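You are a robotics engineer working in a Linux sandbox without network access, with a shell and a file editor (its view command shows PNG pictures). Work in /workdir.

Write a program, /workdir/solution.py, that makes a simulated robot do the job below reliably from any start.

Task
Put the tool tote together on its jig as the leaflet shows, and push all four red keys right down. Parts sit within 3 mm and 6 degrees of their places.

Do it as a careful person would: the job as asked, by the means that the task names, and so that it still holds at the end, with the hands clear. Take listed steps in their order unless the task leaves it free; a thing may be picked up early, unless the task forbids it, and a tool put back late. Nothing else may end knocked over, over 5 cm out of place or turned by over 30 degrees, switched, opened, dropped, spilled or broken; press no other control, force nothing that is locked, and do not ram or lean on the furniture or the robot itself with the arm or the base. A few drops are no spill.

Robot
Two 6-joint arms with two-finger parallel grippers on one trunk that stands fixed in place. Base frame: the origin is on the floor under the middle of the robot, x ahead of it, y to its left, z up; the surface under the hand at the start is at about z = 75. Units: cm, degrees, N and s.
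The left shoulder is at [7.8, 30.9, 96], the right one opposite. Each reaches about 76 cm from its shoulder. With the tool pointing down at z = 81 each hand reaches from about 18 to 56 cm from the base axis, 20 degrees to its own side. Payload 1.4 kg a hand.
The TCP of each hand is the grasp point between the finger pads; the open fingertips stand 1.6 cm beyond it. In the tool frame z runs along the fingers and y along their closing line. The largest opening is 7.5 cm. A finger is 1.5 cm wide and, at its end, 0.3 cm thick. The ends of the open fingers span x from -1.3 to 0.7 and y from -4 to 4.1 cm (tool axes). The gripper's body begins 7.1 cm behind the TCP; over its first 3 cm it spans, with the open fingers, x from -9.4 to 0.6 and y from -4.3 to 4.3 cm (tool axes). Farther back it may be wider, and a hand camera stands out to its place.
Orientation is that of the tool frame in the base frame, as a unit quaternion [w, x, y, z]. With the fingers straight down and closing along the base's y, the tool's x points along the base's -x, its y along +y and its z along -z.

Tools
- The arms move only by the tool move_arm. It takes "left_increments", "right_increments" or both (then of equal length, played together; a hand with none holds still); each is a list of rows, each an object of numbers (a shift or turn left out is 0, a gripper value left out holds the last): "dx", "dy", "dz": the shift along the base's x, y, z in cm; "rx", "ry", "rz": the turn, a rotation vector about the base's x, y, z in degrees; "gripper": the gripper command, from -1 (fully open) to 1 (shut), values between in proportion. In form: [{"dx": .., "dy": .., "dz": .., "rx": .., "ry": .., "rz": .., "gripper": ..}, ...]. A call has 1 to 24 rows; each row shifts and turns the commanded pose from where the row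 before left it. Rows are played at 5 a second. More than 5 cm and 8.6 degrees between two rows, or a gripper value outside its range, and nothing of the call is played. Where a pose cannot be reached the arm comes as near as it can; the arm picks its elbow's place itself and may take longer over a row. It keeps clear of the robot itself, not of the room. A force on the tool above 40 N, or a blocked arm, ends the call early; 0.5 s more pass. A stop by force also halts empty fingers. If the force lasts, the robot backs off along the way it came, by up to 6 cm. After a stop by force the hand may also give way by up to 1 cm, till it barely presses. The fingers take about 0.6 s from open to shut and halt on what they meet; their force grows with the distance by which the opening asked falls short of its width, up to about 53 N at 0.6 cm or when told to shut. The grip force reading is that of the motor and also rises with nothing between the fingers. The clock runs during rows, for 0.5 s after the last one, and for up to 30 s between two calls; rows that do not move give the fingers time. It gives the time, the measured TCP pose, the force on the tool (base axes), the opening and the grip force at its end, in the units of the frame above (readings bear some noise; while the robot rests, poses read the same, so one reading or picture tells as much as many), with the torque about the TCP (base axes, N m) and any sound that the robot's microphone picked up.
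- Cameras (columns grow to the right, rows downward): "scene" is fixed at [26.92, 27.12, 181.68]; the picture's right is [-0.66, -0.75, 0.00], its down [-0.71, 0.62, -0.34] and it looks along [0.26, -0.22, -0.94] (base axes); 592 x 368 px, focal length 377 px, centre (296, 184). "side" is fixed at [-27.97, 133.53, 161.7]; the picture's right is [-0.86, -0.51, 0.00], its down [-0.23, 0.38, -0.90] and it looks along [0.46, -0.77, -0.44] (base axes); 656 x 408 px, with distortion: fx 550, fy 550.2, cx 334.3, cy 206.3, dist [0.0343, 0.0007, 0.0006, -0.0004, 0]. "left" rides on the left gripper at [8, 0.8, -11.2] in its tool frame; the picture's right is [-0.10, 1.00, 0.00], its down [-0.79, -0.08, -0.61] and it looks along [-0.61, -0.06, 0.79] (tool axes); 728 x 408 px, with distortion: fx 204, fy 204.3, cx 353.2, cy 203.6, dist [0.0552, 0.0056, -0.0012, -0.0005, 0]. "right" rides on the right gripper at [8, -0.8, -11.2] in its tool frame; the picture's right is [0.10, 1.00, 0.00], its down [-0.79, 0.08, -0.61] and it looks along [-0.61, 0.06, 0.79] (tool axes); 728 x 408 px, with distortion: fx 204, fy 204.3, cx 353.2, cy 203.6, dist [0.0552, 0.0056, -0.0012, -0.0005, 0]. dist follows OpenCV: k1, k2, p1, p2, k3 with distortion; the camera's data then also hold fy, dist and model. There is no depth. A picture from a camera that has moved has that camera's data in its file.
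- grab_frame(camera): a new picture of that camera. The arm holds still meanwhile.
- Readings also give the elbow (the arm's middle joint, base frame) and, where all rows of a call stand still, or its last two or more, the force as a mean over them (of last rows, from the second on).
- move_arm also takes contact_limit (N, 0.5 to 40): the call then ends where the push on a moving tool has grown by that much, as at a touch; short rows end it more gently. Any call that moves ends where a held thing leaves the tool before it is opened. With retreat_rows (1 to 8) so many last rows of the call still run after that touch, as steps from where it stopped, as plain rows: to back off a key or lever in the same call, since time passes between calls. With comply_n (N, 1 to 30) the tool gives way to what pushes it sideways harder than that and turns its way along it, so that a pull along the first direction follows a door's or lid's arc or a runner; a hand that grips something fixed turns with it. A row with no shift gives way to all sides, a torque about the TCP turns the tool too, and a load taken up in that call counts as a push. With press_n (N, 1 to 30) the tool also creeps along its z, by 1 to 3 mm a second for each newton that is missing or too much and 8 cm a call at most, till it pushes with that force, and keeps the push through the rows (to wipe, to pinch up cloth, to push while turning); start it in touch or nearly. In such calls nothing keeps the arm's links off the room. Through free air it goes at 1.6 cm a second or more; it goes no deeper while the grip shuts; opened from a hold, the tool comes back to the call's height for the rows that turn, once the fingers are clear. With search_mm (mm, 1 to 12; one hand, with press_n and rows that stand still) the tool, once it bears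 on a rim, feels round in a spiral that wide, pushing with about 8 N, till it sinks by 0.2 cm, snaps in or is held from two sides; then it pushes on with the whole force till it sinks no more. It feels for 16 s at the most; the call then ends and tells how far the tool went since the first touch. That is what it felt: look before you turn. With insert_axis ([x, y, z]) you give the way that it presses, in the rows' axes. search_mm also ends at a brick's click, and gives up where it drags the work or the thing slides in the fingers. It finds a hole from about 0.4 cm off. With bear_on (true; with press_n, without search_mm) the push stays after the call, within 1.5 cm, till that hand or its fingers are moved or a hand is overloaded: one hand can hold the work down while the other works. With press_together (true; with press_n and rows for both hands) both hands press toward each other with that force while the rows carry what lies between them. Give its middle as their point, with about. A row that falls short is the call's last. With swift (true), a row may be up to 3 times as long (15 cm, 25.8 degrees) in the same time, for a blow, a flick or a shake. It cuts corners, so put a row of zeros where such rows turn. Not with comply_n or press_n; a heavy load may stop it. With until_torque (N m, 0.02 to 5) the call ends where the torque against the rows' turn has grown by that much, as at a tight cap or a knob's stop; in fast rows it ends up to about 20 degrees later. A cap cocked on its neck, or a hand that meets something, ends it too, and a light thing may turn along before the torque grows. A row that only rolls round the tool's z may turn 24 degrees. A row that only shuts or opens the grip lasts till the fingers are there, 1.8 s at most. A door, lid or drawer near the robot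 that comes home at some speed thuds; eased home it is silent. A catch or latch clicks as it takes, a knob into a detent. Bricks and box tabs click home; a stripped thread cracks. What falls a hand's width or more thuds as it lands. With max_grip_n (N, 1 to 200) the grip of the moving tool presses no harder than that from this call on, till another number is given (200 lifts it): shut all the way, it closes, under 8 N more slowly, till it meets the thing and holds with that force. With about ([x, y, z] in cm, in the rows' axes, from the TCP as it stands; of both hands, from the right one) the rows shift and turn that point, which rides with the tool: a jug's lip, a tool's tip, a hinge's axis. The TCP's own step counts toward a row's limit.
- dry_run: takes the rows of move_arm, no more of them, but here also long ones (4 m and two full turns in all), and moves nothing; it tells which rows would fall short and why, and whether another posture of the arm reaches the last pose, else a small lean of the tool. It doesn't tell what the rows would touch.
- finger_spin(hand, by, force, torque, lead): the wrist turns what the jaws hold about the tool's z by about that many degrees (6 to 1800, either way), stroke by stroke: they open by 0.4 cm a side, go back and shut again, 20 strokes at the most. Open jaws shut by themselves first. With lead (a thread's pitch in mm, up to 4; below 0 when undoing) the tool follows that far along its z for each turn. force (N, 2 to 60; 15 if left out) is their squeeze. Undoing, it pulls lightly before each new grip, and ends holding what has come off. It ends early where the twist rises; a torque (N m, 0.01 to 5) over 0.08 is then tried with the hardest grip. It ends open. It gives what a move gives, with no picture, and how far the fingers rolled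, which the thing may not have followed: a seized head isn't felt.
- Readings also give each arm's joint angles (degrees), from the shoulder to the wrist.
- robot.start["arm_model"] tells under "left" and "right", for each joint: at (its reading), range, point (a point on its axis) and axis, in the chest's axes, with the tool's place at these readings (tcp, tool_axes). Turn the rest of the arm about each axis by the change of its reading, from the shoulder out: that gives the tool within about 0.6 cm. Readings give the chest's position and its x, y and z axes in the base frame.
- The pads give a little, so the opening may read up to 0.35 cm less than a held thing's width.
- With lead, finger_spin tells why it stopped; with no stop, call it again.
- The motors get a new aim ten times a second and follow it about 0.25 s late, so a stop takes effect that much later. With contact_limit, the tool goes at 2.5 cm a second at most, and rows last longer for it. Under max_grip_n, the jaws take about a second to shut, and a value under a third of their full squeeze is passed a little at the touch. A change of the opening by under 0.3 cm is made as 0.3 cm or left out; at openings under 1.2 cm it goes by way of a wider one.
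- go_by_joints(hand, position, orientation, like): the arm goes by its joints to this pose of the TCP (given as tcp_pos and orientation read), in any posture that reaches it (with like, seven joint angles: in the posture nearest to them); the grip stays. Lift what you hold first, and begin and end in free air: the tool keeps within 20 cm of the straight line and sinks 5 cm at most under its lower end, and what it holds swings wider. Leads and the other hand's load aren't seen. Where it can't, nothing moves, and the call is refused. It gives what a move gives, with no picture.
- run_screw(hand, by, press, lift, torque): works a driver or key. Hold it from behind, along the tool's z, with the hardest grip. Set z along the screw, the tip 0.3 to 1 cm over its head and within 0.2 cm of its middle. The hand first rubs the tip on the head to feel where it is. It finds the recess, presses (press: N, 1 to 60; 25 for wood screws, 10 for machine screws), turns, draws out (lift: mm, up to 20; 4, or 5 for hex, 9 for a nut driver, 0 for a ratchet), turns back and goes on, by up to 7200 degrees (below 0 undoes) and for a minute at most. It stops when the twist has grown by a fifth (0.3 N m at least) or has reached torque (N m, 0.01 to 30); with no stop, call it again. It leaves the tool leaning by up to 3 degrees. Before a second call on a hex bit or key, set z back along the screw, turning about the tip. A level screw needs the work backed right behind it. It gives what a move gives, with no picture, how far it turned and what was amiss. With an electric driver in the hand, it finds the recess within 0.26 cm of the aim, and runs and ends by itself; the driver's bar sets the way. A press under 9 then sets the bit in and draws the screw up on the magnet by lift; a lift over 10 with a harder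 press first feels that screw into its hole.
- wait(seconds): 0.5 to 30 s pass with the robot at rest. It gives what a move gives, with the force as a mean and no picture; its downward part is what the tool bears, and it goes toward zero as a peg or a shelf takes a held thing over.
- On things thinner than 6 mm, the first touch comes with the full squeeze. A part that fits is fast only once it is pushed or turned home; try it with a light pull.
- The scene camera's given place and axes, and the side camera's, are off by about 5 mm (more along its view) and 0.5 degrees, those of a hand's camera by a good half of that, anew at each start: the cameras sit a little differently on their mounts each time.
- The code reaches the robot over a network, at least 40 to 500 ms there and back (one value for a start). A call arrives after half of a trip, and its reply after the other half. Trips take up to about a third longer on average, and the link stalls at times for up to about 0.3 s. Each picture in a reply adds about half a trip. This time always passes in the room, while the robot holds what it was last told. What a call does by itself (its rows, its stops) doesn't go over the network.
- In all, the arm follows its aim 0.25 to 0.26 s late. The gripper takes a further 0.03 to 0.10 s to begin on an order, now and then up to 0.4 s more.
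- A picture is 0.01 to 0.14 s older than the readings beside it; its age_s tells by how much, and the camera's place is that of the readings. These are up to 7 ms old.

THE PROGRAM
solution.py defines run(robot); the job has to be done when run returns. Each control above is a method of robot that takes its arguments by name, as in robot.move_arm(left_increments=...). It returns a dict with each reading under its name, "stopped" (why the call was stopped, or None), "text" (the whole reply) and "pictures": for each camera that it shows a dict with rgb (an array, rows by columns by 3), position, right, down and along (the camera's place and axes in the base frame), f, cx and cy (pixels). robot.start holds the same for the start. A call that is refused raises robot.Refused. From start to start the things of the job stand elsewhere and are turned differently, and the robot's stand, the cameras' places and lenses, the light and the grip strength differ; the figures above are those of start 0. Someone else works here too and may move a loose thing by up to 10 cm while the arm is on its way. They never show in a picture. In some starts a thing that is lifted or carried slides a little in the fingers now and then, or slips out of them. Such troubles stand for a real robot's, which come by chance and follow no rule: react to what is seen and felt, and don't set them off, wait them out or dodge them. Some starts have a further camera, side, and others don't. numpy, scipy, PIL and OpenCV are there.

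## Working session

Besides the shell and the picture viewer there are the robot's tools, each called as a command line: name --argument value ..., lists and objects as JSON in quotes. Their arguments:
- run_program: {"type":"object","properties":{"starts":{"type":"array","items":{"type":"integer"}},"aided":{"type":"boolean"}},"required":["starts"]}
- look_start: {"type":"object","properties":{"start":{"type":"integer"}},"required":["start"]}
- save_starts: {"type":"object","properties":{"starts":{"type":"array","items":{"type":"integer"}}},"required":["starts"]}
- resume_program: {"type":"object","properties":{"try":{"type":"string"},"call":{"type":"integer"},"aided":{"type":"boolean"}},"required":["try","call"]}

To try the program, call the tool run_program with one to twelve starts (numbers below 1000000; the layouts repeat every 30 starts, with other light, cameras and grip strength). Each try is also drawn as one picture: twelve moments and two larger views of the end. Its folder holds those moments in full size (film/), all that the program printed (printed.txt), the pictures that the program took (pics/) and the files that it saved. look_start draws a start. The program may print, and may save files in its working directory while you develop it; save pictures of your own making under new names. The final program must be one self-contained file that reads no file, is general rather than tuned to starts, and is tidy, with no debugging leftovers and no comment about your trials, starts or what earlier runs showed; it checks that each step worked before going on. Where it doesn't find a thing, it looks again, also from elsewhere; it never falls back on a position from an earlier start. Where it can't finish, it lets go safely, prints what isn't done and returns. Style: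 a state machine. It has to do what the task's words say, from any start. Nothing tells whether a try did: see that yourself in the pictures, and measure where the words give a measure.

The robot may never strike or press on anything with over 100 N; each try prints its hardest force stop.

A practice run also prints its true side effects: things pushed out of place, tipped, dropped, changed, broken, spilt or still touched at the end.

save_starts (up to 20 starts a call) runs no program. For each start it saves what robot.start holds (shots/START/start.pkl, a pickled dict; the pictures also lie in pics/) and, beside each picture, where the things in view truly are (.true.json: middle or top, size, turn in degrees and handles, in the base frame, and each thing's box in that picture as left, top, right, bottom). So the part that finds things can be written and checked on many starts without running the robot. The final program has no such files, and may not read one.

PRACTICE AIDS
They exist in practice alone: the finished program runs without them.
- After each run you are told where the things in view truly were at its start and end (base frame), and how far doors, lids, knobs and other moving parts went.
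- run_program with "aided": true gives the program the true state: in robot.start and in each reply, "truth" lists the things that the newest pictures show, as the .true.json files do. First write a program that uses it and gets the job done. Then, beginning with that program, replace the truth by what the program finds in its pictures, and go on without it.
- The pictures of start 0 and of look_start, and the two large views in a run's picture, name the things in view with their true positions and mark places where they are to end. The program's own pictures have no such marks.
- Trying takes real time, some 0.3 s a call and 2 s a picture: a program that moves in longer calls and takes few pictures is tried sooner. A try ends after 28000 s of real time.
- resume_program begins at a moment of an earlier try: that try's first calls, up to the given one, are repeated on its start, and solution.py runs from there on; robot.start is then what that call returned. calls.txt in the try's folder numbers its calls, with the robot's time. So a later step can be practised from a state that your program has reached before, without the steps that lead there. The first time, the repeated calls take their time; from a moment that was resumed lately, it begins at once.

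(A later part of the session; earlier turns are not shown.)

```bash
cd /workdir; cat src/30_view.py src/40_arm.py
```

```text
# ---------------------------------------------------------------- pictures

# Log red over green, log green over blue, and log brightness of each material.
TONES = dict(blue=(-0.10, 0.0, -0.35), pine=(0.10, 0.27, 0.1), cherry=(0.40, 0.37, -0.35),
             red=(0.62, 0.28, -0.45), walnut=(0.20, 0.20, -0.6), white=(0.02, 0.08, 0.5),
             black=(0.0, 0.04, -1.0))
# Range of hue in degrees, and range of saturation.
COLOURS = dict(red=(8, 34, 0.36, 2), cherry=(35, 54, 0.39, 0.9), walnut=(33, 57, 0.12, 0.39),
               pine=(57, 90, 0.15, 0.7))
TO_TONE = np.array([[1, 0, 1 / 3], [-1, 1, 1 / 3], [0, -1, 1 / 3]], np.float32)
TONE_WEIGHTS = np.array([2.0, 2.0, 1.0])


def sample(image, pixels):
    flat = pixels.reshape(-1, 2).astype(np.float32)
    grid = np.resize(flat, (len(flat) // 1024 + 1, 1024, 2))
    values = cv2.remap(image, grid[..., 0], grid[..., 1], cv2.INTER_LINEAR, borderMode=cv2.BORDER_REPLICATE)
    return values.reshape(-1, *image.shape[2:])[:len(flat)].reshape(pixels.shape[:-1] + image.shape[2:])


def cast(solids, origin, rays):
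    """Distance to the first of the (shape, pose) solids on each ray, its index and its normal."""
    reach, which, normals = np.full(len(rays), np.inf), np.full(len(rays), -1), np.zeros((len(rays), 3))
    for i, (shape, frame) in enumerate(solids):
        turn = frame[:3, :3]
        met, faces = shape.cast((origin - frame[:3, 3]) @ turn, rays @ turn)
        nearer = met < reach
        reach[nearer], which[nearer], normals[nearer] = met[nearer], i, faces[nearer] @ turn.T
    return reach, which, normals


class Lens:
    """How a camera at a pose maps points to pixels."""

    def __init__(self, picture):
        self.size = np.array(picture["rgb"].shape[1::-1])
        self.focal = np.array([picture["f"], picture.get("fy", picture["f"])])
        self.centre = np.array([picture["cx"], picture["cy"]]) - 0.5
        self.distortion = picture.get("dist", (0, 0, 0, 0, 0))
        axes = np.array([picture["right"], picture["down"], picture["along"]]).T
        self.pose = pose(Rotation.from_matrix(axes).as_matrix(), picture["position"])

    def distort(self, flat):
        k1, k2, p1, p2, k3 = self.distortion
        a, b = flat[..., 0], flat[..., 1]
        r = a * a + b * b
        gain = 1 + r * (k1 + r * (k2 + r * k3))
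        return np.stack([a * gain + 2 * p1 * a * b + p2 * (r + 2 * a * a),
                         b * gain + 2 * p2 * a * b + p1 * (r + 2 * b * b)], -1)

    def project(self, points, camera=None):
        """Pixels of points; what lies behind the camera falls far outside the picture."""
        local = carry(inverse(self.pose if camera is None else camera), points)
        flat = np.where(local[..., 2:] > 0.5, local[..., :2] / np.maximum(local[..., 2:], 0.5), 9)
        return self.distort(np.clip(flat, -9, 9)) * self.focal + self.centre

    def rays(self, pixels):
        wanted = (pixels - self.centre) / self.focal
        flat = wanted.copy()
        for _ in range(12):
            flat += 0.7 * (wanted - self.distort(flat))
        rays = np.c_[flat, np.ones(len(flat))] @ self.pose[:3, :3].T
        return rays / np.linalg.norm(rays, axis=1, keepdims=True)

    def contains(self, pixels, margin=2):
        return ((pixels > margin) & (pixels < self.size - 1 - margin)).all(-1)

    def grid(self, stride):
        return np.stack(np.meshgrid(*[np.arange(0.0, n, stride) for n in self.size]), -1)


class View(Lens):
    """One picture, and how well the model agrees with it: as a whole, and for each body."""

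    def __init__(self, picture):
        super().__init__(picture)
        self.smooth = cv2.GaussianBlur(picture["rgb"].astype(np.float32) + 12, (0, 0), 0.6)
        self.tone = np.log(self.smooth) @ TO_TONE
        self.tint, self.fit, self.shares = np.zeros(2), 0.0, {}

    def looks_like(self, material):
        first, second = (self.tone[..., k] - self.tint[k] for k in (0, 1))
        hue, saturation = np.arctan2(second, first) / DEG, np.hypot(first, second)
        hue_from, hue_to, palest, deepest = COLOURS[material]
        return (hue > hue_from) & (hue < hue_to) & (saturation > palest) & (saturation < deepest)

    def gradient(self, points, normals):
        """Pixels that each point's image moves along its normal per cm that the point moves."""
        moved = self.project(points + 0.01 * np.eye(3)[:, None]) - self.project(points)
        return 100 * (moved * normals).sum(2).T

    def edges(self, solids, wanted):
        """Visible edge points, about 3 pixels apart: solid, index, place, pixel and normal."""
        found = []
        for i in wanted:
            shape, frame = solids[i]
            points = carry(frame, shape.points)
            pixels = self.project(points)
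            along = 100 * (self.project(carry(frame, shape.points + 0.01 * shape.tangents)) - pixels)
            scale = np.linalg.norm(along, axis=1)
            share = np.minimum(scale * shape.lengths / 3, 1) * self.contains(pixels)
            k = np.flatnonzero(np.diff(np.floor(np.cumsum(share)), prepend=0) > 0)
            found.append((np.full(len(k), i), k, points[k], pixels[k], along[k, ::-1] * (-1, 1) / scale[k, None]))
        found = [np.concatenate(column) for column in zip(*found)]
        sight = found[2] - self.pose[:3, 3]
        far = np.linalg.norm(sight, axis=1)
        clear = cast(solids, self.pose[:3, 3], sight / far[:, None])[0] > far - 0.03
        return [column[clear] for column in found]

    def expected_step(self, solids, pixels, normals):
        """The model's change of tone across each edge; whether it knows both sides, and
        1 or -1 where the edge leads off or onto the black hand."""
        both = np.vstack([pixels - 1.2 * normals, pixels + 1.2 * normals])
        _, which, faces = cast(solids, self.pose[:3, 3], self.rays(both))
        tones = np.array([TONES[shape.material] for shape, _ in solids])[which]
        black = ((which >= 0) & (tones[:, 2] == TONES["black"][2])).reshape(2, -1)
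        tones[:, 2] += 0.45 * (faces[:, 2] - 1)
        tones, known = tones.reshape(2, -1, 3), (which >= 0).reshape(2, -1).all(0)
        return (tones[1] - tones[0]) * TONE_WEIGHTS, known, black[0] * 1 - black[1]

    def find_edges(self, solids, pixels, normals, reach, blind):
        """Offsets and strengths of the three likeliest real edges along each normal."""
        per_pixel = 1 if reach > 6 else 2
        offsets = np.arange(-(reach + 1) * per_pixel, (reach + 1) * per_pixel + 1) / per_pixel
        line = pixels[:, None] + offsets[:, None] * normals[:, None]
        aside = 1.5 * normals[:, None, ::-1] * (1, -1)
        profile = sum(sample(self.smooth, line + k * aside) for k in (-1, 0, 1)) / 3
        inner, span = slice(per_pixel, -per_pixel), 2 * per_pixel
        level = cv2.GaussianBlur(profile, (0, 1), 3 * per_pixel)[:, inner]
        step = (profile[:, span:] - profile[:, :-span]) / level @ TO_TONE * TONE_WEIGHTS
        expected, known, lighter = self.expected_step(solids, pixels, normals)
        hue = np.linalg.norm(expected[:, :2], axis=1)
        agreeing = np.maximum(np.einsum("nsk,nk->ns", step[..., :2], expected[:, :2] / (hue[:, None] + 1e-6)), 0)
        coloured = np.minimum(np.hypot(agreeing, step[..., 2]), 2.5 * agreeing)
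        shaded = np.where(np.abs(expected[:, 2:]) > 0.25, step[..., 2] * np.sign(expected[:, 2:]), np.abs(step[..., 2]))
        shaded = np.maximum(shaded - 0.5 * np.linalg.norm(step[..., :2], axis=2), 0)
        score = np.where(known[:, None], np.where(hue[:, None] > 0.15, coloured, shaded), np.linalg.norm(step, axis=2))
        score = np.where(lighter[:, None], np.maximum(step[..., 2] * lighter[:, None], 0), score)
        score *= (sample(blind, line[:, inner]) < 0.01) | (sample(blind, pixels) > 1.5)[:, None]
        a, b, c = score[:, :-2], score[:, 1:-1], score[:, 2:]
        peak = (b > a) & (b >= c) & (b > 0.05) & (a > 0) & (c > 0)
        places = offsets[inner][1:-1] + peak * 0.5 * (a - c) / np.minimum(a - 2 * b + c, -1e-9) / per_pixel
        best = np.argsort(-b * peak, axis=1)[:, :3]
        plain = ~known | (hue > 0.15) | (np.abs(expected[:, 2]) > 0.25)
        return np.take_along_axis(places, best, 1), np.take_along_axis(b * peak, best, 1), plain

    def blind_spot(self, solids):
        """2 where the given solids cover the picture, 1 in a rim around that, else 0."""
        cover = np.zeros(self.size[::-1], np.uint8)
        for shape, frame in solids:
            for points in shape.corners:
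                pairs = (points[:, None] + points).reshape(-1, 3) / 2
                pixels = self.project(carry(frame, pairs))
                pixels = pixels[(np.abs(pixels) < 2000).all(1)]
                if len(pixels) > 2:
                    cv2.fillConvexPoly(cover, cv2.convexHull(pixels.round().astype(np.int32)), 1)
        kernel = np.ones((5, 5), np.uint8)
        return (cv2.dilate(cover, kernel) + cv2.erode(cover, kernel)).astype(np.float32)


# ---------------------------------------------------------------- one arm

OPEN = 7.5
JOINT_AXES = "zyyyxz"
FRICTION_LAG = np.array([0.12, 0.22, 0.22, 0.2, 0.2, 0.2]) * DEG
STIFFNESS = np.array([80, 80, 80, 10, 10, 10]) * 100.0
LIMIT_MARGIN = 4 * DEG
LEAST_BEND = 15 * DEG


class Setback(Exception):
    """A step did not go as planned."""


def eased(count):
    shares = np.arange(1, count + 1) / count
    return shares * shares * (3 - 2 * shares)


def rows_for(frames, pace):
    """Rows needed for a path, at about so many cm (and twice as many degrees) a row."""
    steps = np.array([apart(b, a) for a, b in zip(frames, frames[1:])])
    effort = np.maximum(np.linalg.norm(steps[:, :3], axis=1), np.linalg.norm(steps[:, 3:], axis=1) / DEG / 2)
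    return int(effort.max() * len(steps) / pace) + 1


class Arm:
    """Kinematics, the errors of the readings as far as they are known, and motion."""

    # Base, fingers and camera mount; then per joint its offset, sag, play and passing error.
    DOUBT = np.r_[spread((1.5, 1.5, 0.8), 1.2), spread(0.3, 1.5), spread(0.3, 0.35),
                  np.repeat((1.0, 0.6, 0.08, 0.1), 6) * DEG]

    def __init__(self, robot, name, base, first):
        self.robot, self.name, self.base = robot, name, base
        self.block = np.arange(first, first + len(self.DOUBT))
        self.sign = 1 if name == "left" else -1
        self.held, self.width = None, 0.0
        self.fingers, self.errors = np.eye(4), np.zeros((4, 6))
        self.side, self.bias = np.zeros(6), np.zeros(6)
        self.travelled, self.tint = 0.0, np.zeros(2)
        self.measure_links(robot.start)
        self.take(robot.start)
        self.aim = self.angles.copy()
        self.lens = Lens(robot.start["pictures"][name])
        self.mount = inverse(self.reading) @ self.lens.pose

    def read_pose(self, reply):
        turn = Rotation.from_quat(reply[self.name + "_orientation"], scalar_first=True)
        return pose(turn.as_matrix(), reply[self.name + "_tcp_pos"])

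    def measure_links(self, start):
        model, used = start["arm_model"][self.name], [0, 1, 3, 4, 5, 6]
        points = np.array(model["point"])[used] + start["chest position"]
        axes, tool = np.array(model["axis"])[used], self.read_pose(start)
        along = np.linalg.lstsq(np.c_[axes[4], -axes[5]], points[5] - points[4], rcond=None)[0]
        wrist = points[5] + along[1] * axes[5]
        self.wrist = carry(inverse(tool), wrist[None])[0]
        lengths = np.linalg.norm(np.diff([*points[1:4], wrist], axis=0), axis=1)
        self.links = np.array([points[0], (np.hypot(*(points[1] - points[0])[:2]), 0, (points[1] - points[0])[2]),
                               *np.outer(lengths, Z), (0, 0, 0)])
        angles = self.solve(tool)
        senses = np.sign((self.joint_lines(angles)[1] * axes).sum(1))
        room = (np.array(model["range"])[used] - np.array(model["at"])[used, None]) * DEG
        self.lowest, self.highest = np.sort(angles[:, None] + senses[:, None] * room).T
        self.lowest, self.highest = self.lowest + LIMIT_MARGIN, self.highest - LIMIT_MARGIN
        self.lowest[2] = LEAST_BEND

    def chain(self, angles):
        frames = [np.eye(4)]
        for k, (link, axis) in enumerate(zip(self.links, JOINT_AXES)):
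            frames.append(frames[-1] @ shift(link) @ spin(axis, angles[..., k]))
        return np.stack(frames[1:], -3)

    def flange(self, angles):
        return self.chain(angles)[..., 5, :, :] @ shift(-self.wrist)

    def joint_lines(self, angles):
        frames = self.chain(angles)
        axes = [frames[..., k, :3, "xyz".index(axis)] for k, axis in enumerate(JOINT_AXES)]
        return frames[..., :3, 3], np.stack(axes, -2)

    def solve(self, tool):
        """Joint angles for tool poses in the base frame; out of reach the elbow is straight."""
        turn = tool[..., :3, :3]
        wrist = tool[..., :3, 3] + turn @ self.wrist - self.links[0]
        upper, fore, hand = self.links[2:5, 2]
        swing = np.arctan2(wrist[..., 1], wrist[..., 0])
        turn = spin("z", -swing)[..., :3, :3] @ turn
        pitch = np.pi - np.arctan2(turn[..., 0, 2], -turn[..., 2, 2])
        rest = spin("y", -pitch)[..., :3, :3] @ turn
        out = np.hypot(wrist[..., 0], wrist[..., 1]) - hand * np.sin(pitch) - self.links[1, 0]
        up = wrist[..., 2] - hand * np.cos(pitch) - self.links[1, 2]
        bend = np.arccos(np.clip((out ** 2 + up ** 2 - upper ** 2 - fore ** 2) / (2 * upper * fore), -1, 1))
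        lift = np.arctan2(out, up) - np.arctan2(fore * np.sin(bend), upper + fore * np.cos(bend))
        return np.stack([swing, lift, bend, pitch - lift - bend, np.arctan2(-rest[..., 1, 2], rest[..., 2, 2]),
                         np.arctan2(-rest[..., 0, 1], rest[..., 0, 0])], -1)

    def error_terms(self, angles, side):
        """What each kind of joint error is multiplied by in this posture."""
        points, axes = self.joint_lines(angles)
        masses = np.concatenate([points[..., 2:5, :], carry(self.flange(angles), np.array([[-3, 0, -9]]))], -2)
        weights = np.array([1.0, 0.9, 0.5, 0.8]) * (np.arange(6)[:, None] < np.array([2, 3, 4, 6]))
        levers = (weights[..., None] * (masses[..., None, :, :] - points[..., None, :])).sum(-2)
        load = (np.cross(Z, levers) * axes).sum(-1) / (1, 50, 50, 10, 10, 10)
        return np.stack(np.broadcast_arrays(1.0, load, -side, 1.0), -2)

    def error(self, angles, side):
        return (self.error_terms(angles, side) * self.errors).sum(-2)

    def place(self, angles):
        """Where the fingers truly are at these readings."""
        return self.base @ self.flange(angles + self.error(angles, self.side)) @ self.fingers

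    def angles_for(self, tool):
        true = self.solve(inverse(self.base) @ tool @ inverse(self.fingers))
        return true - self.error(true - self.error(true, self.side), self.side)

    def room(self, angles):
        """How far the tightest joint stays inside its limits, in degrees."""
        return np.minimum(angles - self.lowest, self.highest - angles).min(-1) / DEG

    def refresh(self):
        self.pose = self.place(self.angles)

    @property
    def camera(self):
        return self.pose @ self.mount

    def link(self, size, camera=False):
        """How the fingers, or the camera, move with each of the unknowns."""
        points, axes = self.joint_lines(self.angles + self.error(self.angles, self.side))
        joints = adjoint(self.base) @ np.c_[np.cross(points, axes), axes].T
        out = np.zeros((6, size))
        out[:, self.block] = np.hstack([np.eye(6), adjoint(self.pose), adjoint(self.camera) * camera,
                                        *(joints * term for term in self.error_terms(self.angles, self.side))])
        return out

    def correct(self, step):
        step = step[self.block].reshape(-1, 6)
        self.base = twist(step[0]) @ self.base
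        self.fingers, self.mount = self.fingers @ twist(step[1]), self.mount @ twist(step[2])
        self.errors = self.errors + step[3:]
        self.refresh()

    def take(self, reply):
        self.reading = self.read_pose(reply)
        self.angles = self.solve(self.reading)
        self.opening = reply[self.name + "_width"]
        self.force = np.array(reply[self.name + "_force"])
        self.refresh()

    def play(self, rows):
        """Returns why not all the rows were played, if so."""
        for first in range(0, len(rows), 24):
            reply = self.robot.move_arm(**{self.name + "_increments": rows[first:first + 24]})
            self.take(reply)
            if reply["stopped"] or "out of reach" in reply["text"]:
                return reply["stopped"] or "out of reach"
        return None

    def give(self, angles, force, spot):
        """How far the soft joints give when the hand exerts a force at a spot in the tool's frame."""
        points, axes = self.joint_lines(angles)
        levers = carry(self.flange(angles), np.array([spot])) - points
        return np.cross(axes, levers) @ (force @ self.base[:3, :3]) / STIFFNESS

    def rows(self, aims, most=(4.8, 8.4)):
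        """The rows that take the command through joint angles, none longer than so many cm and degrees."""
        frames, rows = self.flange(np.vstack([self.aim, aims])), []
        for start, end in zip(frames, frames[1:]):
            step = apart(end, start) / spread(1, 1)
            count = int((np.linalg.norm(step.reshape(2, 3), axis=1) / most).max()) + 1
            rows += [dict(zip(("dx", "dy", "dz", "rx", "ry", "rz"), (step / count).tolist())) for _ in range(count)]
        return rows

    def follow(self, path, touching=False, opening=None, lead=0.0):
        """Runs through joint angles, one a row, making up for the friction and play of the joints."""
        sides, side = [], self.side
        for step in np.diff([self.angles, *path], axis=0):
            side = np.clip(side + step / (0.12 * DEG), -1, 1)
            sides.append(side)
        if self.held:
            middle = carry(self.held.local, self.held.shape.outline).mean(0)
            lead = lead + self.give(path, KINDS[self.held.name].weight * Z, middle)
        aims = path + lead + self.bias + FRICTION_LAG * sides + self.errors[2] * (sides - self.side)
        rows = self.rows(aims)
        if opening is not None:
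            rows[0]["gripper"] = 1 - 2 * opening / OPEN
        self.travelled += np.abs(aims[-1] - self.aim).max()
        self.aim, self.side = aims[-1], side
        reason = self.play(rows)
        if reason:
            self.aim = self.angles.copy()
            raise Setback(f"the {self.name} arm was stopped: {reason}")
        if not touching:
            lag = (aims - lead)[-1] - self.angles - FRICTION_LAG * self.side
            self.bias = self.bias + 0.6 * np.clip(lag - self.bias, -DEG, DEG)

    def sweep(self, path, pace=2.6, opening=None):
        """Runs smoothly along evenly spaced joint angles."""
        steps = eased(rows_for(self.flange(path), pace)) * (len(path) - 1)
        self.follow(np.transpose([np.interp(steps, range(len(path)), joint) for joint in path.T]), opening=opening)

    def slide(self, goal, pace=1.2, touching=False):
        """Moves the fingers along a straight line."""
        count = rows_for([self.pose, goal], pace)
        path = self.angles_for(between(self.pose, goal, eased(count)))
        if self.room(path[-1]) < -3:
            raise Setback(f"the {self.name} arm cannot reach that far")
        self.follow(path, touching)

    def miss(self, goal, spot=(0, 0, 0)):
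        """How far a spot in the tool's frame is from where the goal would put it, and the turn left."""
        return apart(goal @ shift(spot), self.pose @ shift(spot))

    def settle(self, goal, shifts, turns=0.6, spot=(0, 0, 0), tries=5):
        """Corrects the pose until it is within the tolerances; returns whether it is."""
        for _ in range(tries):
            if (np.abs(self.miss(goal, spot)) < spread(shifts, turns)).all():
                return True
            self.slide(goal)
        return (np.abs(self.miss(goal, spot)) < spread(shifts, turns)).all()

    def parked(self):
        return np.array([45 * self.sign, 0, 78, 92, 0, 25 * self.sign]) * DEG

    def grip(self, opening):
        self.play([{"gripper": 1 - 2 * opening / OPEN}])
```

```bash
cd /workdir; cat src/45_leaflet.py src/50_world.py
```

```text
# ---------------------------------------------------------------- what the leaflet asks for

CONTACT = shift(0.15, 0, 1.0)
SAME, HALF_TURN, QUARTER_TURN = np.eye(4), spin("z", np.pi), spin("z", np.pi / 2)
OVERTURN = spin("x", np.pi)


def hold_at(spot, heading, lean, roll=0):
    """The tool whose pads meet at a spot."""
    return tool_at(spot, heading, lean, roll) @ inverse(CONTACT)


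def lying(height, axis="x", angle=0):
    return shift(0, 0, height) @ spin(axis, angle * DEG)


def holds_from_above(rest, spots, headings, leans=(0, 15, 30)):
    """Holds on a part that lies on the board, with the fingertips just clear of the board."""
    return tuple(inverse(rest) @ hold_at((*spot, 0.2 + 0.6 * (np.cos(lean * DEG) + np.sin(lean * DEG))), heading, lean)
                 for spot in spots for lean in leans for heading in headings)


def gripped_axis(hold):
    return np.abs(hold[:3, 1]).argmax()


class Kind(NamedTuple):
    """Weight, the turns that leave such a part the same, the ways in which it can lie on the board
    with the likeliest first, and holds that serve to move it about."""
    weight: float
    turns: tuple
    rests: tuple
    lifts: tuple = ()


KEY_FLAT, KEY_ON_EDGE = lying(0.7, "x", 90), lying(1.1, "y", 90)
KINDS = dict(
    end=Kind(1.2, (SAME,), (lying(0.7, "x", 90), lying(0.7, "x", -90), SAME)),
    side=Kind(0.5, (SAME,), (lying(0.5, "x", 90), lying(0.5, "x", -90), SAME)),
    divider=Kind(0.2, (SAME, HALF_TURN), (lying(0.4, "x", 90), SAME)),
    handle=Kind(0.6, (SAME, HALF_TURN, OVERTURN, OVERTURN @ HALF_TURN), (lying(0.8), lying(1.1, "x", 90)),
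                holds_from_above(lying(0.8), [(0, 0), (-4, 0), (-8, 0)], (0, 180))
                + holds_from_above(lying(0.4, "x", 90), [(0, 0), (-4, 0)], (0, 180))),
    key=Kind(0.05, (SAME, HALF_TURN), (KEY_FLAT, KEY_ON_EDGE),
             holds_from_above(KEY_FLAT, [(0, -1.3)], (90, -90), (0, 15, 30, 45))
             + holds_from_above(lying(0.4, "y", 90), [(1.3, 0)], (0, 180))
             + holds_from_above(KEY_FLAT, [(0, 0)], (0, 180)) + holds_from_above(KEY_ON_EDGE, [(0, 0)], (90, -90))
             + holds_from_above(KEY_FLAT, [(0, -2.1), (0, -0.7)], (90, -90))))

HANDLE_END_HOLDS = [inverse(QUARTER_TURN) @ hold_at((0, 13.8, 0.1), -90, lean) for lean in (35, 42, 28, 48)]


class Slot:
    """The place of one part in the tote: which hand fits it, by what way and with which holds,
    and the spots of the parts already there that take it."""

    def __init__(self, label, kind, sign, goal, way, tools, hosts):
        self.label, self.kind, self.sign, self.nominal, self.hosts = label, kind, sign, goal, hosts
        self.offsets = np.array(way, float)
        self.holds = [inverse(goal) @ tool for tool in tools]
        self.part, self.setbacks = None, 0

    @property
    def goal(self):
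        """Where the part belongs, given where its hosts truly are."""
        spots = np.array([spot for _, spot in self.hosts], float)
        moves = np.array([carry(host.part.pose @ inverse(host.nominal), spot[None])[0] - spot
                          for (host, _), spot in zip(self.hosts, spots)])
        span = spots[-1] - spots[0]
        turn = np.cross(span, moves[-1] - moves[0]) / (span @ span + 1e-9)
        step = np.r_[moves.mean(0) * (1, 1, self.kind in ("key", "handle")), turn * (self.kind == "handle", 0, 1)]
        return shift(spots.mean(0)) @ twist(step) @ shift(-spots.mean(0)) @ self.nominal

    @property
    def way(self):
        return shift(self.offsets) @ self.goal


def leaflet():
    """The slots in the order of the leaflet; sign is 1 for the left hand and -1 for the right."""
    names = {1: "left", -1: "right"}
    bottom = Slot("bottom", "bottom", 1, SAME, [], [], [])

    def end(s):
        return Slot(f"{names[s]} end", "end", s, shift(0, s * END_Y, 0) @ (SAME if s > 0 else HALF_TURN),
                    [(0, 5.6 * s, 2.4), (0, 5.4 * s, 0), (0, 0, 0)],
                    [hold_at((-0.8, s * END_Y, 9), 0, lean) for lean in (35, 45, 25)], [(bottom, (0, 14 * s, 3))])

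    def key(s, host, level):
        return Slot(f"{names[s]} key of the {host.label}", "key", s, shift(0, s * KEY_Y, level - KEY_NECK),
                    [(0, 0.4 * s, 4.2), (0, 0, 0)],
                    [hold_at((0, s * (KEY_Y + 0.3), level + 1.3), -90 * s, lean, 180) for lean in (45, 40, 50)],
                    [(host, (0, s * KEY_Y, level))])

    def side(name, s, y, leans):
        return Slot(f"{name} side", "side", -1, shift(s * SIDE_X, 0, FLOOR) @ spin("z", -s * np.pi / 2),
                    [(0, 0, 9.2), (0, 0, 4), (0, 0, 0)], [hold_at((s * SIDE_X, y, FLOOR + 3.7), 90, lean) for lean in leans],
                    [(host, (s * SIDE_X, 10.5 * host.sign, 10)) for host in ends])

    def divider(s):
        return Slot(f"{names[s]} divider", "divider", 1, shift(0, s * DIVIDER_Y, FLOOR), [(0, 0, 6), (0, 0, 0)],
                    [hold_at((x, s * DIVIDER_Y, FLOOR + z), 0, lean)
                     for x, z, lean in ((0, 3.6, 40), (0, 3.6, 48), (-1.2, 3.9, 55), (-2, 4.0, 55))],
                    [(host, (0.98 * host.nominal[0, 3], s * DIVIDER_Y, 8.8)) for host in sides])

    ends = [end(1), end(-1)]
    sides = [side("far", 1, 0, (60, 58)), side("near", -1, -1, (32, 40, 50))]
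    handle = Slot("handle", "handle", 1, shift(0, 0, HANDLE_Z) @ QUARTER_TURN, [(0, 28.6, 0), (0, 12, 0)],
                  [hold_at((0, 1.2, HANDLE_Z + 0.2), -90, lean) for lean in (30, 22, 38)],
                  [(host, (0, END_Y * host.sign, HANDLE_Z)) for host in ends])
    return [bottom, *ends, key(1, bottom, FLOOR), key(-1, bottom, FLOOR), *sides, divider(-1), divider(1),
            handle, key(1, handle, HANDLE_Z + 0.8), key(-1, handle, HANDLE_Z + 0.8)]

# ---------------------------------------------------------------- what is known about the scene

# Pixels by which a whole straight edge may seem to lie off its place.
LINE_ERROR = 0.3
# Below this share of agreeing edges a picture is not believed.
POOR_FIT = 0.3


def climb(score, start, doubt, rounds=5, count=240):
    """The best-scoring pose near the start, by drawing ever narrower samples."""
    random, middle = np.random.default_rng(0), np.zeros(6)
    for _ in range(rounds):
        trials = random.multivariate_normal(middle, doubt, count)
        best = trials[np.argsort(-score(start @ twist(trials)))[:count // 12]]
        middle, doubt = best.mean(0), 0.8 * np.cov(best.T) + 0.1 * doubt
    return start @ twist(middle)


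def tone_agreement(view, points, tones, cameras):
    """Correlation of the points' own tones with the picture, for each pose of the camera."""
    seen = sample(view.tone, view.project(points, cameras)) * TONE_WEIGHTS
    seen, tones = seen - seen.mean(-2, keepdims=True), (tones - tones.mean(0)) * TONE_WEIGHTS
    return (seen * tones).sum((-1, -2)) / (np.linalg.norm(seen, axis=(-1, -2)) * np.linalg.norm(tones) + 1e-9)


class Body:
    """A thing with a pose: fixed, lying loose, or riding in the hand that holds it."""

    def __init__(self, name, shape, place=None):
        self.name, self.shape, self.known = name, shape, place is not None
        self.local = place if self.known else np.eye(4)
        self.holder = self.block = self.slot = None

    @property
    def pose(self):
        return self.holder.pose @ self.local if self.holder else self.local

    @property
    def solid(self):
        return self.shape, self.pose


class World:
    """The bodies and the arms, with one covariance over all that is unknown about them."""

    def __init__(self, fixed, parts):
        self.fixed, self.parts, self.arms = fixed, parts, []
        self.finger, self.palm, self.wrist, self.limb = finger_shape(), palm_shape(), wrist_shape(), limb_shape()
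        self.table = Shape([box(-23, 19, -50, 50, -3, -BOARD_THICKNESS)], "pine", 50)
        for k, part in enumerate(parts):
            part.block = np.arange(6 * k, 6 * k + 6)
        self.cov = np.diag(np.r_[np.tile(spread(0.01, 0.05), len(parts)), Arm.DOUBT, Arm.DOUBT] ** 2)

    @property
    def bodies(self):
        return self.fixed + [part for part in self.parts if part.known]

    def find_jig(self, view):
        """The pose of the robot's base frame from a fixed camera, and how well the jig matches there."""
        solids = [body.solid for body in self.bodies] + [(self.table, np.eye(4))]
        above = np.array(list(itertools.product(np.arange(-22.3, 19, 1.5), np.arange(-49.3, 50, 1.5), [30])))
        reach, which, _ = cast(solids, above, np.tile(-Z, (len(above), 1)))
        points, tones = above - np.outer(reach, Z), np.array([TONES[shape.material] for shape, _ in solids])[which]

        def score(jigs):
            return np.concatenate([tone_agreement(view, points, tones, inverse(batch) @ view.pose)
                                   for batch in np.array_split(jigs, len(jigs) // 200 + 1)])

        guesses = np.array([shift(x, y, TABLE_HEIGHT + BOARD_THICKNESS) @ spin("z", angle * DEG) for x, y, angle
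                            in itertools.product(range(34, 70, 3), range(-27, 28, 3), range(-24, 25, 8))])
        jig = climb(score, guesses[score(guesses).argmax()], np.diag(spread((2, 2, 0), (0, 0, 4)) ** 2))
        return inverse(jig), score(jig[None])[0]

    def link(self, body):
        out = body.holder.link(len(self.cov)) if body.holder else np.zeros((6, len(self.cov)))
        if body.block is not None:
            out[:, body.block] = adjoint(body.pose)
        return out

    def loosen(self, parts, sigmas, frame=None):
        """Allows for an unseen motion of the parts, all as one, in the axes of a frame."""
        frame = shift(parts[0].pose[:3, 3]) if frame is None else frame
        effect = np.zeros((len(self.cov), 6))
        for part in parts:
            effect[part.block] = adjoint(inverse(part.pose) @ frame) * sigmas
        self.cov = self.cov + effect @ effect.T

    def assume(self, part, place, sigmas, frame=None, holder=None):
        """Forgets what was known of a part and starts from a new guess."""
        part.holder, part.known = holder, True
        part.local = inverse(holder.pose) @ place if holder else place
        self.cov = self.cov.copy()
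        self.cov[part.block], self.cov[:, part.block] = 0, 0
        self.loosen([part], sigmas, frame)

    def relabel(self, part, turn):
        """Describes a part by a turn that leaves it the same."""
        change = np.eye(len(self.cov))
        change[np.ix_(part.block, part.block)] = adjoint(inverse(turn))
        part.local, self.cov = part.local @ turn, change @ self.cov @ change.T

    def doubt(self, part):
        """Standard deviations of a part's pose, in its own axes."""
        link = adjoint(inverse(part.pose)) @ self.link(part)
        return np.sqrt(np.diag(link @ self.cov @ link.T))

    def age(self, arm):
        """An arm's passing errors change as it moves."""
        keep = np.exp(-arm.travelled / (15 * DEG)) * 0.9 if arm.travelled else 1
        block, arm.travelled = arm.block[-6:], 0.0
        scale = np.ones(len(self.cov))
        scale[block] = keep
        self.cov = self.cov * scale * scale[:, None]
        self.cov[block, block] += (1 - keep ** 2) * (0.15 * DEG) ** 2
        arm.errors = arm.errors * np.array([1, 1, 1, keep])[:, None]
        arm.refresh()

    def save(self):
        return self.cov, [dict(vars(thing)) for thing in self.parts + self.arms]

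    def restore(self, saved):
        self.cov = saved[0]
        for thing, state in zip(self.parts + self.arms, saved[1]):
            vars(thing).update(state)

    def correct(self, step):
        for arm in self.arms:
            arm.correct(step)
        for part in self.parts:
            part.local = part.local @ twist(step[part.block])

    def hand_solids(self, arm, tool=None, opening=None):
        tool, half = arm.pose if tool is None else tool, shift(0, (opening or arm.opening) / 2, 0)
        return [(self.finger, tool @ half), (self.finger, tool @ np.diag([1, -1, 1, 1]) @ half), (self.palm, tool)]

    def other(self, arm):
        return self.arms[arm is self.arms[0]]

    def arm_solids(self, arm, tool=None):
        """The whole of an arm, roughly, as it stands in the way of the other one."""
        tool = arm.pose if tool is None else tool
        limbs = arm.base @ arm.chain(arm.angles_for(tool))[1:3]
        return self.hand_solids(arm, tool) + [(self.wrist, tool)] + [(self.limb, limb) for limb in limbs]

    def solids(self, arm):
        return [body.solid for body in self.bodies] + self.hand_solids(arm) + self.arm_solids(self.other(arm))

    def absorb(self, arm, view, fingers=False):
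        """Moves the estimate until the model's edges lie on the picture's, and notes the share that do."""
        bodies, size = self.bodies, len(self.cov)
        camera = arm.link(size, camera=True)
        links = np.array([self.link(body) for body in bodies] + [arm.link(size)] * 2) - camera
        doubts = links @ self.cov @ links.transpose(0, 2, 1)
        moved, view.pose = np.zeros(size), arm.camera
        blind = view.blind_spot(self.hand_solids(arm)[2 * fingers:])
        blind = np.maximum(blind, np.minimum(view.blind_spot(self.arm_solids(self.other(arm))[:2]), 1))
        for scale in (8, 4, 2, 1.2, 0.7):
            solids = self.solids(arm)
            which, index, points, pixels, normals = view.edges(solids, range(len(bodies) + 2 * fingers))
            local = np.array([solids[i][0].points[k] for i, k in zip(which, index)])
            lines = np.unique([(i, solids[i][0].lines[k]) for i, k in zip(which, index)], axis=0, return_inverse=True)[1]
            gradient = view.gradient(points, normals)
            slopes = np.c_[gradient, np.cross(points, gradient)]
            doubt = np.sqrt(np.einsum("ni,nij,nj->n", slopes, doubts[which], slopes))
            if scale > 1.2 and (doubt > scale / 2).sum() < 10:
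                continue
            width = np.clip(1.5 * doubt, min(scale, 1), scale)
            offsets, strengths, plain = view.find_edges(solids, pixels, normals, int(3 * scale + 1), blind)
            trust = np.minimum(strengths / 0.35, 1) * np.sqrt(strengths / (strengths[:, :1] + 1e-6))
            for _ in range(4):
                frames = np.array([frame for _, frame in self.solids(arm)])[which]
                now = view.project(carry(frames, local[:, None])[:, 0])
                gaps = offsets - ((now - pixels) * normals).sum(1)[:, None]
                weights = trust / (1 + (gaps / width[:, None]) ** 2) ** 2
                pick = np.arange(len(gaps)), weights.argmax(1)
                gap, weight = gaps[pick], weights[pick] / (1.5 * width) ** 2
                weight /= 1 + LINE_ERROR ** 2 * np.bincount(lines, weight)[lines]
                information, pull = np.zeros((size, size)), np.zeros(size)
                for i in np.unique(which):
                    own = which == i
                    weighted = slopes[own].T * weight[own]
                    information += links[i].T @ (weighted @ slopes[own]) @ links[i]
                    pull += links[i].T @ (weighted @ gap[own])
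                system = np.eye(size) + self.cov @ information
                step = np.linalg.solve(system, self.cov @ pull - moved)
                self.correct(step)
                moved, view.pose = moved + step, arm.camera
        self.cov = np.linalg.solve(system, self.cov)
        self.cov = (self.cov + self.cov.T) / 2
        agrees = (np.abs(gap) < 1) & (strengths[pick] > 0.1)
        votes = plain * np.minimum(6 / np.bincount(lines)[lines], 1)
        view.fit = agrees[plain].mean()
        view.shares = {body: np.average(agrees, weights=votes * (which == i))
                       for i, body in enumerate(bodies) if votes[which == i].sum() > 8}

    def align(self, arm, view):
        """Brings a camera that is far off near enough for its edges to be matched."""
        view.pose = arm.camera
        solids = self.solids(arm) + [(self.table, np.eye(4))]
        rays = view.rays(view.grid(9).reshape(-1, 2))
        reach, which, _ = cast(solids, view.pose[:3, 3], rays)
        tones = np.array([TONES[shape.material] for shape, _ in solids])[which]
        use = (which >= 0) & (tones[:, 2] > TONES["black"][2])
        points = view.pose[:3, 3] + rays[use] * reach[use, None]
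        link = adjoint(inverse(view.pose)) @ arm.link(len(self.cov), camera=True)
        doubt = link @ self.cov @ link.T
        found = climb(lambda cameras: tone_agreement(view, points, tones[use], cameras), view.pose,
                      doubt + np.diag(spread(0.3, 1) ** 2), rounds=7)
        step = apart(inverse(view.pose) @ found, np.eye(4))
        self.correct(self.cov @ link.T @ np.linalg.solve(doubt, step))

    def look(self, arm, fingers=False):
        """Takes a picture with the arm's camera and learns from it."""
        self.age(arm)
        view = View(arm.robot.grab_frame(camera=arm.name)["pictures"][arm.name])
        before = self.save()
        if fingers:
            self.align(arm, view)
        self.absorb(arm, view, fingers)
        if view.fit < POOR_FIT and not fingers:
            self.restore(before)
            self.cov = self.cov + np.diag(np.isin(np.arange(len(self.cov)), arm.block[-6:]) * DEG ** 2)
            self.align(arm, view)
            self.absorb(arm, view)
        if view.fit < POOR_FIT:
            self.restore(before)
            view.pose, view.shares = arm.camera, {}
        self.balance(arm, view)
        return view

    def recapture(self, arm, view, part, sigmas, frame):
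        """Where a part's edges agree badly, tries whether it has moved by more than was allowed for."""
        before, shares = self.save(), view.shares
        if shares.get(part, 1) > 0.65:
            return False
        self.loosen([part], sigmas, frame)
        self.absorb(arm, view)
        if view.shares.get(part, 0) > shares[part] + 0.12:
            return True
        self.restore(before)
        view.pose, view.shares = arm.camera, shares
        return False

    def balance(self, arm, view):
        """Takes the camera's colour cast from the blue of the board."""
        pixels = view.grid(16).reshape(-1, 2)
        on_board = cast(self.solids(arm), view.pose[:3, 3], view.rays(pixels))[1] == 0
        if on_board.sum() > 60:
            arm.tint = np.median(sample(view.tone, pixels[on_board]), axis=0)[:2] - TONES["blue"][:2]
        view.tint = arm.tint

    def presence(self, arm, view, part):
        """The share of the part's pixels that have its colour, or None if too little of it shows."""
        outline = view.project(carry(part.pose, part.shape.outline))
        low, high = np.clip([outline.min(0), outline.max(0)], 3, view.size - 4)
        pixels = np.stack(np.meshgrid(*np.linspace(low, high, 45).T), -1).reshape(-1, 2)
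        which = cast(self.solids(arm), view.pose[:3, 3], view.rays(pixels))[1].reshape(45, 45)
        inner = cv2.erode((which == self.bodies.index(part)).astype(np.uint8), np.ones((3, 3))).ravel() > 0
        if inner.mean() * np.prod(high - low) < 40:
            return None
        return sample(view.looks_like(part.shape.material).astype(np.float32), pixels[inner]).mean()

    def gaps(self, points, ignore=(), enough=3.0, more=()):
        """The gap from each point to the bodies that no hand holds, and to further solids."""
        flat = points.reshape(-1, 3)
        gaps = np.full(len(flat), float(enough))
        for shape, frame in [body.solid for body in self.bodies if not body.holder and body not in ignore] + [*more]:
            hull = carry(frame, np.array(list(itertools.product(*zip(shape.low, shape.high)))))
            near = np.flatnonzero(flat[:, 2] < hull[:, 2].max() + enough)
            near = near[((flat[near] > hull.min(0) - enough) & (flat[near] < hull.max(0) + enough)).all(1)]
            if len(near):
                gaps[near] = np.minimum(gaps[near], shape.distance(carry(inverse(frame), flat[near])))
        return gaps.reshape(points.shape[:-1])
```

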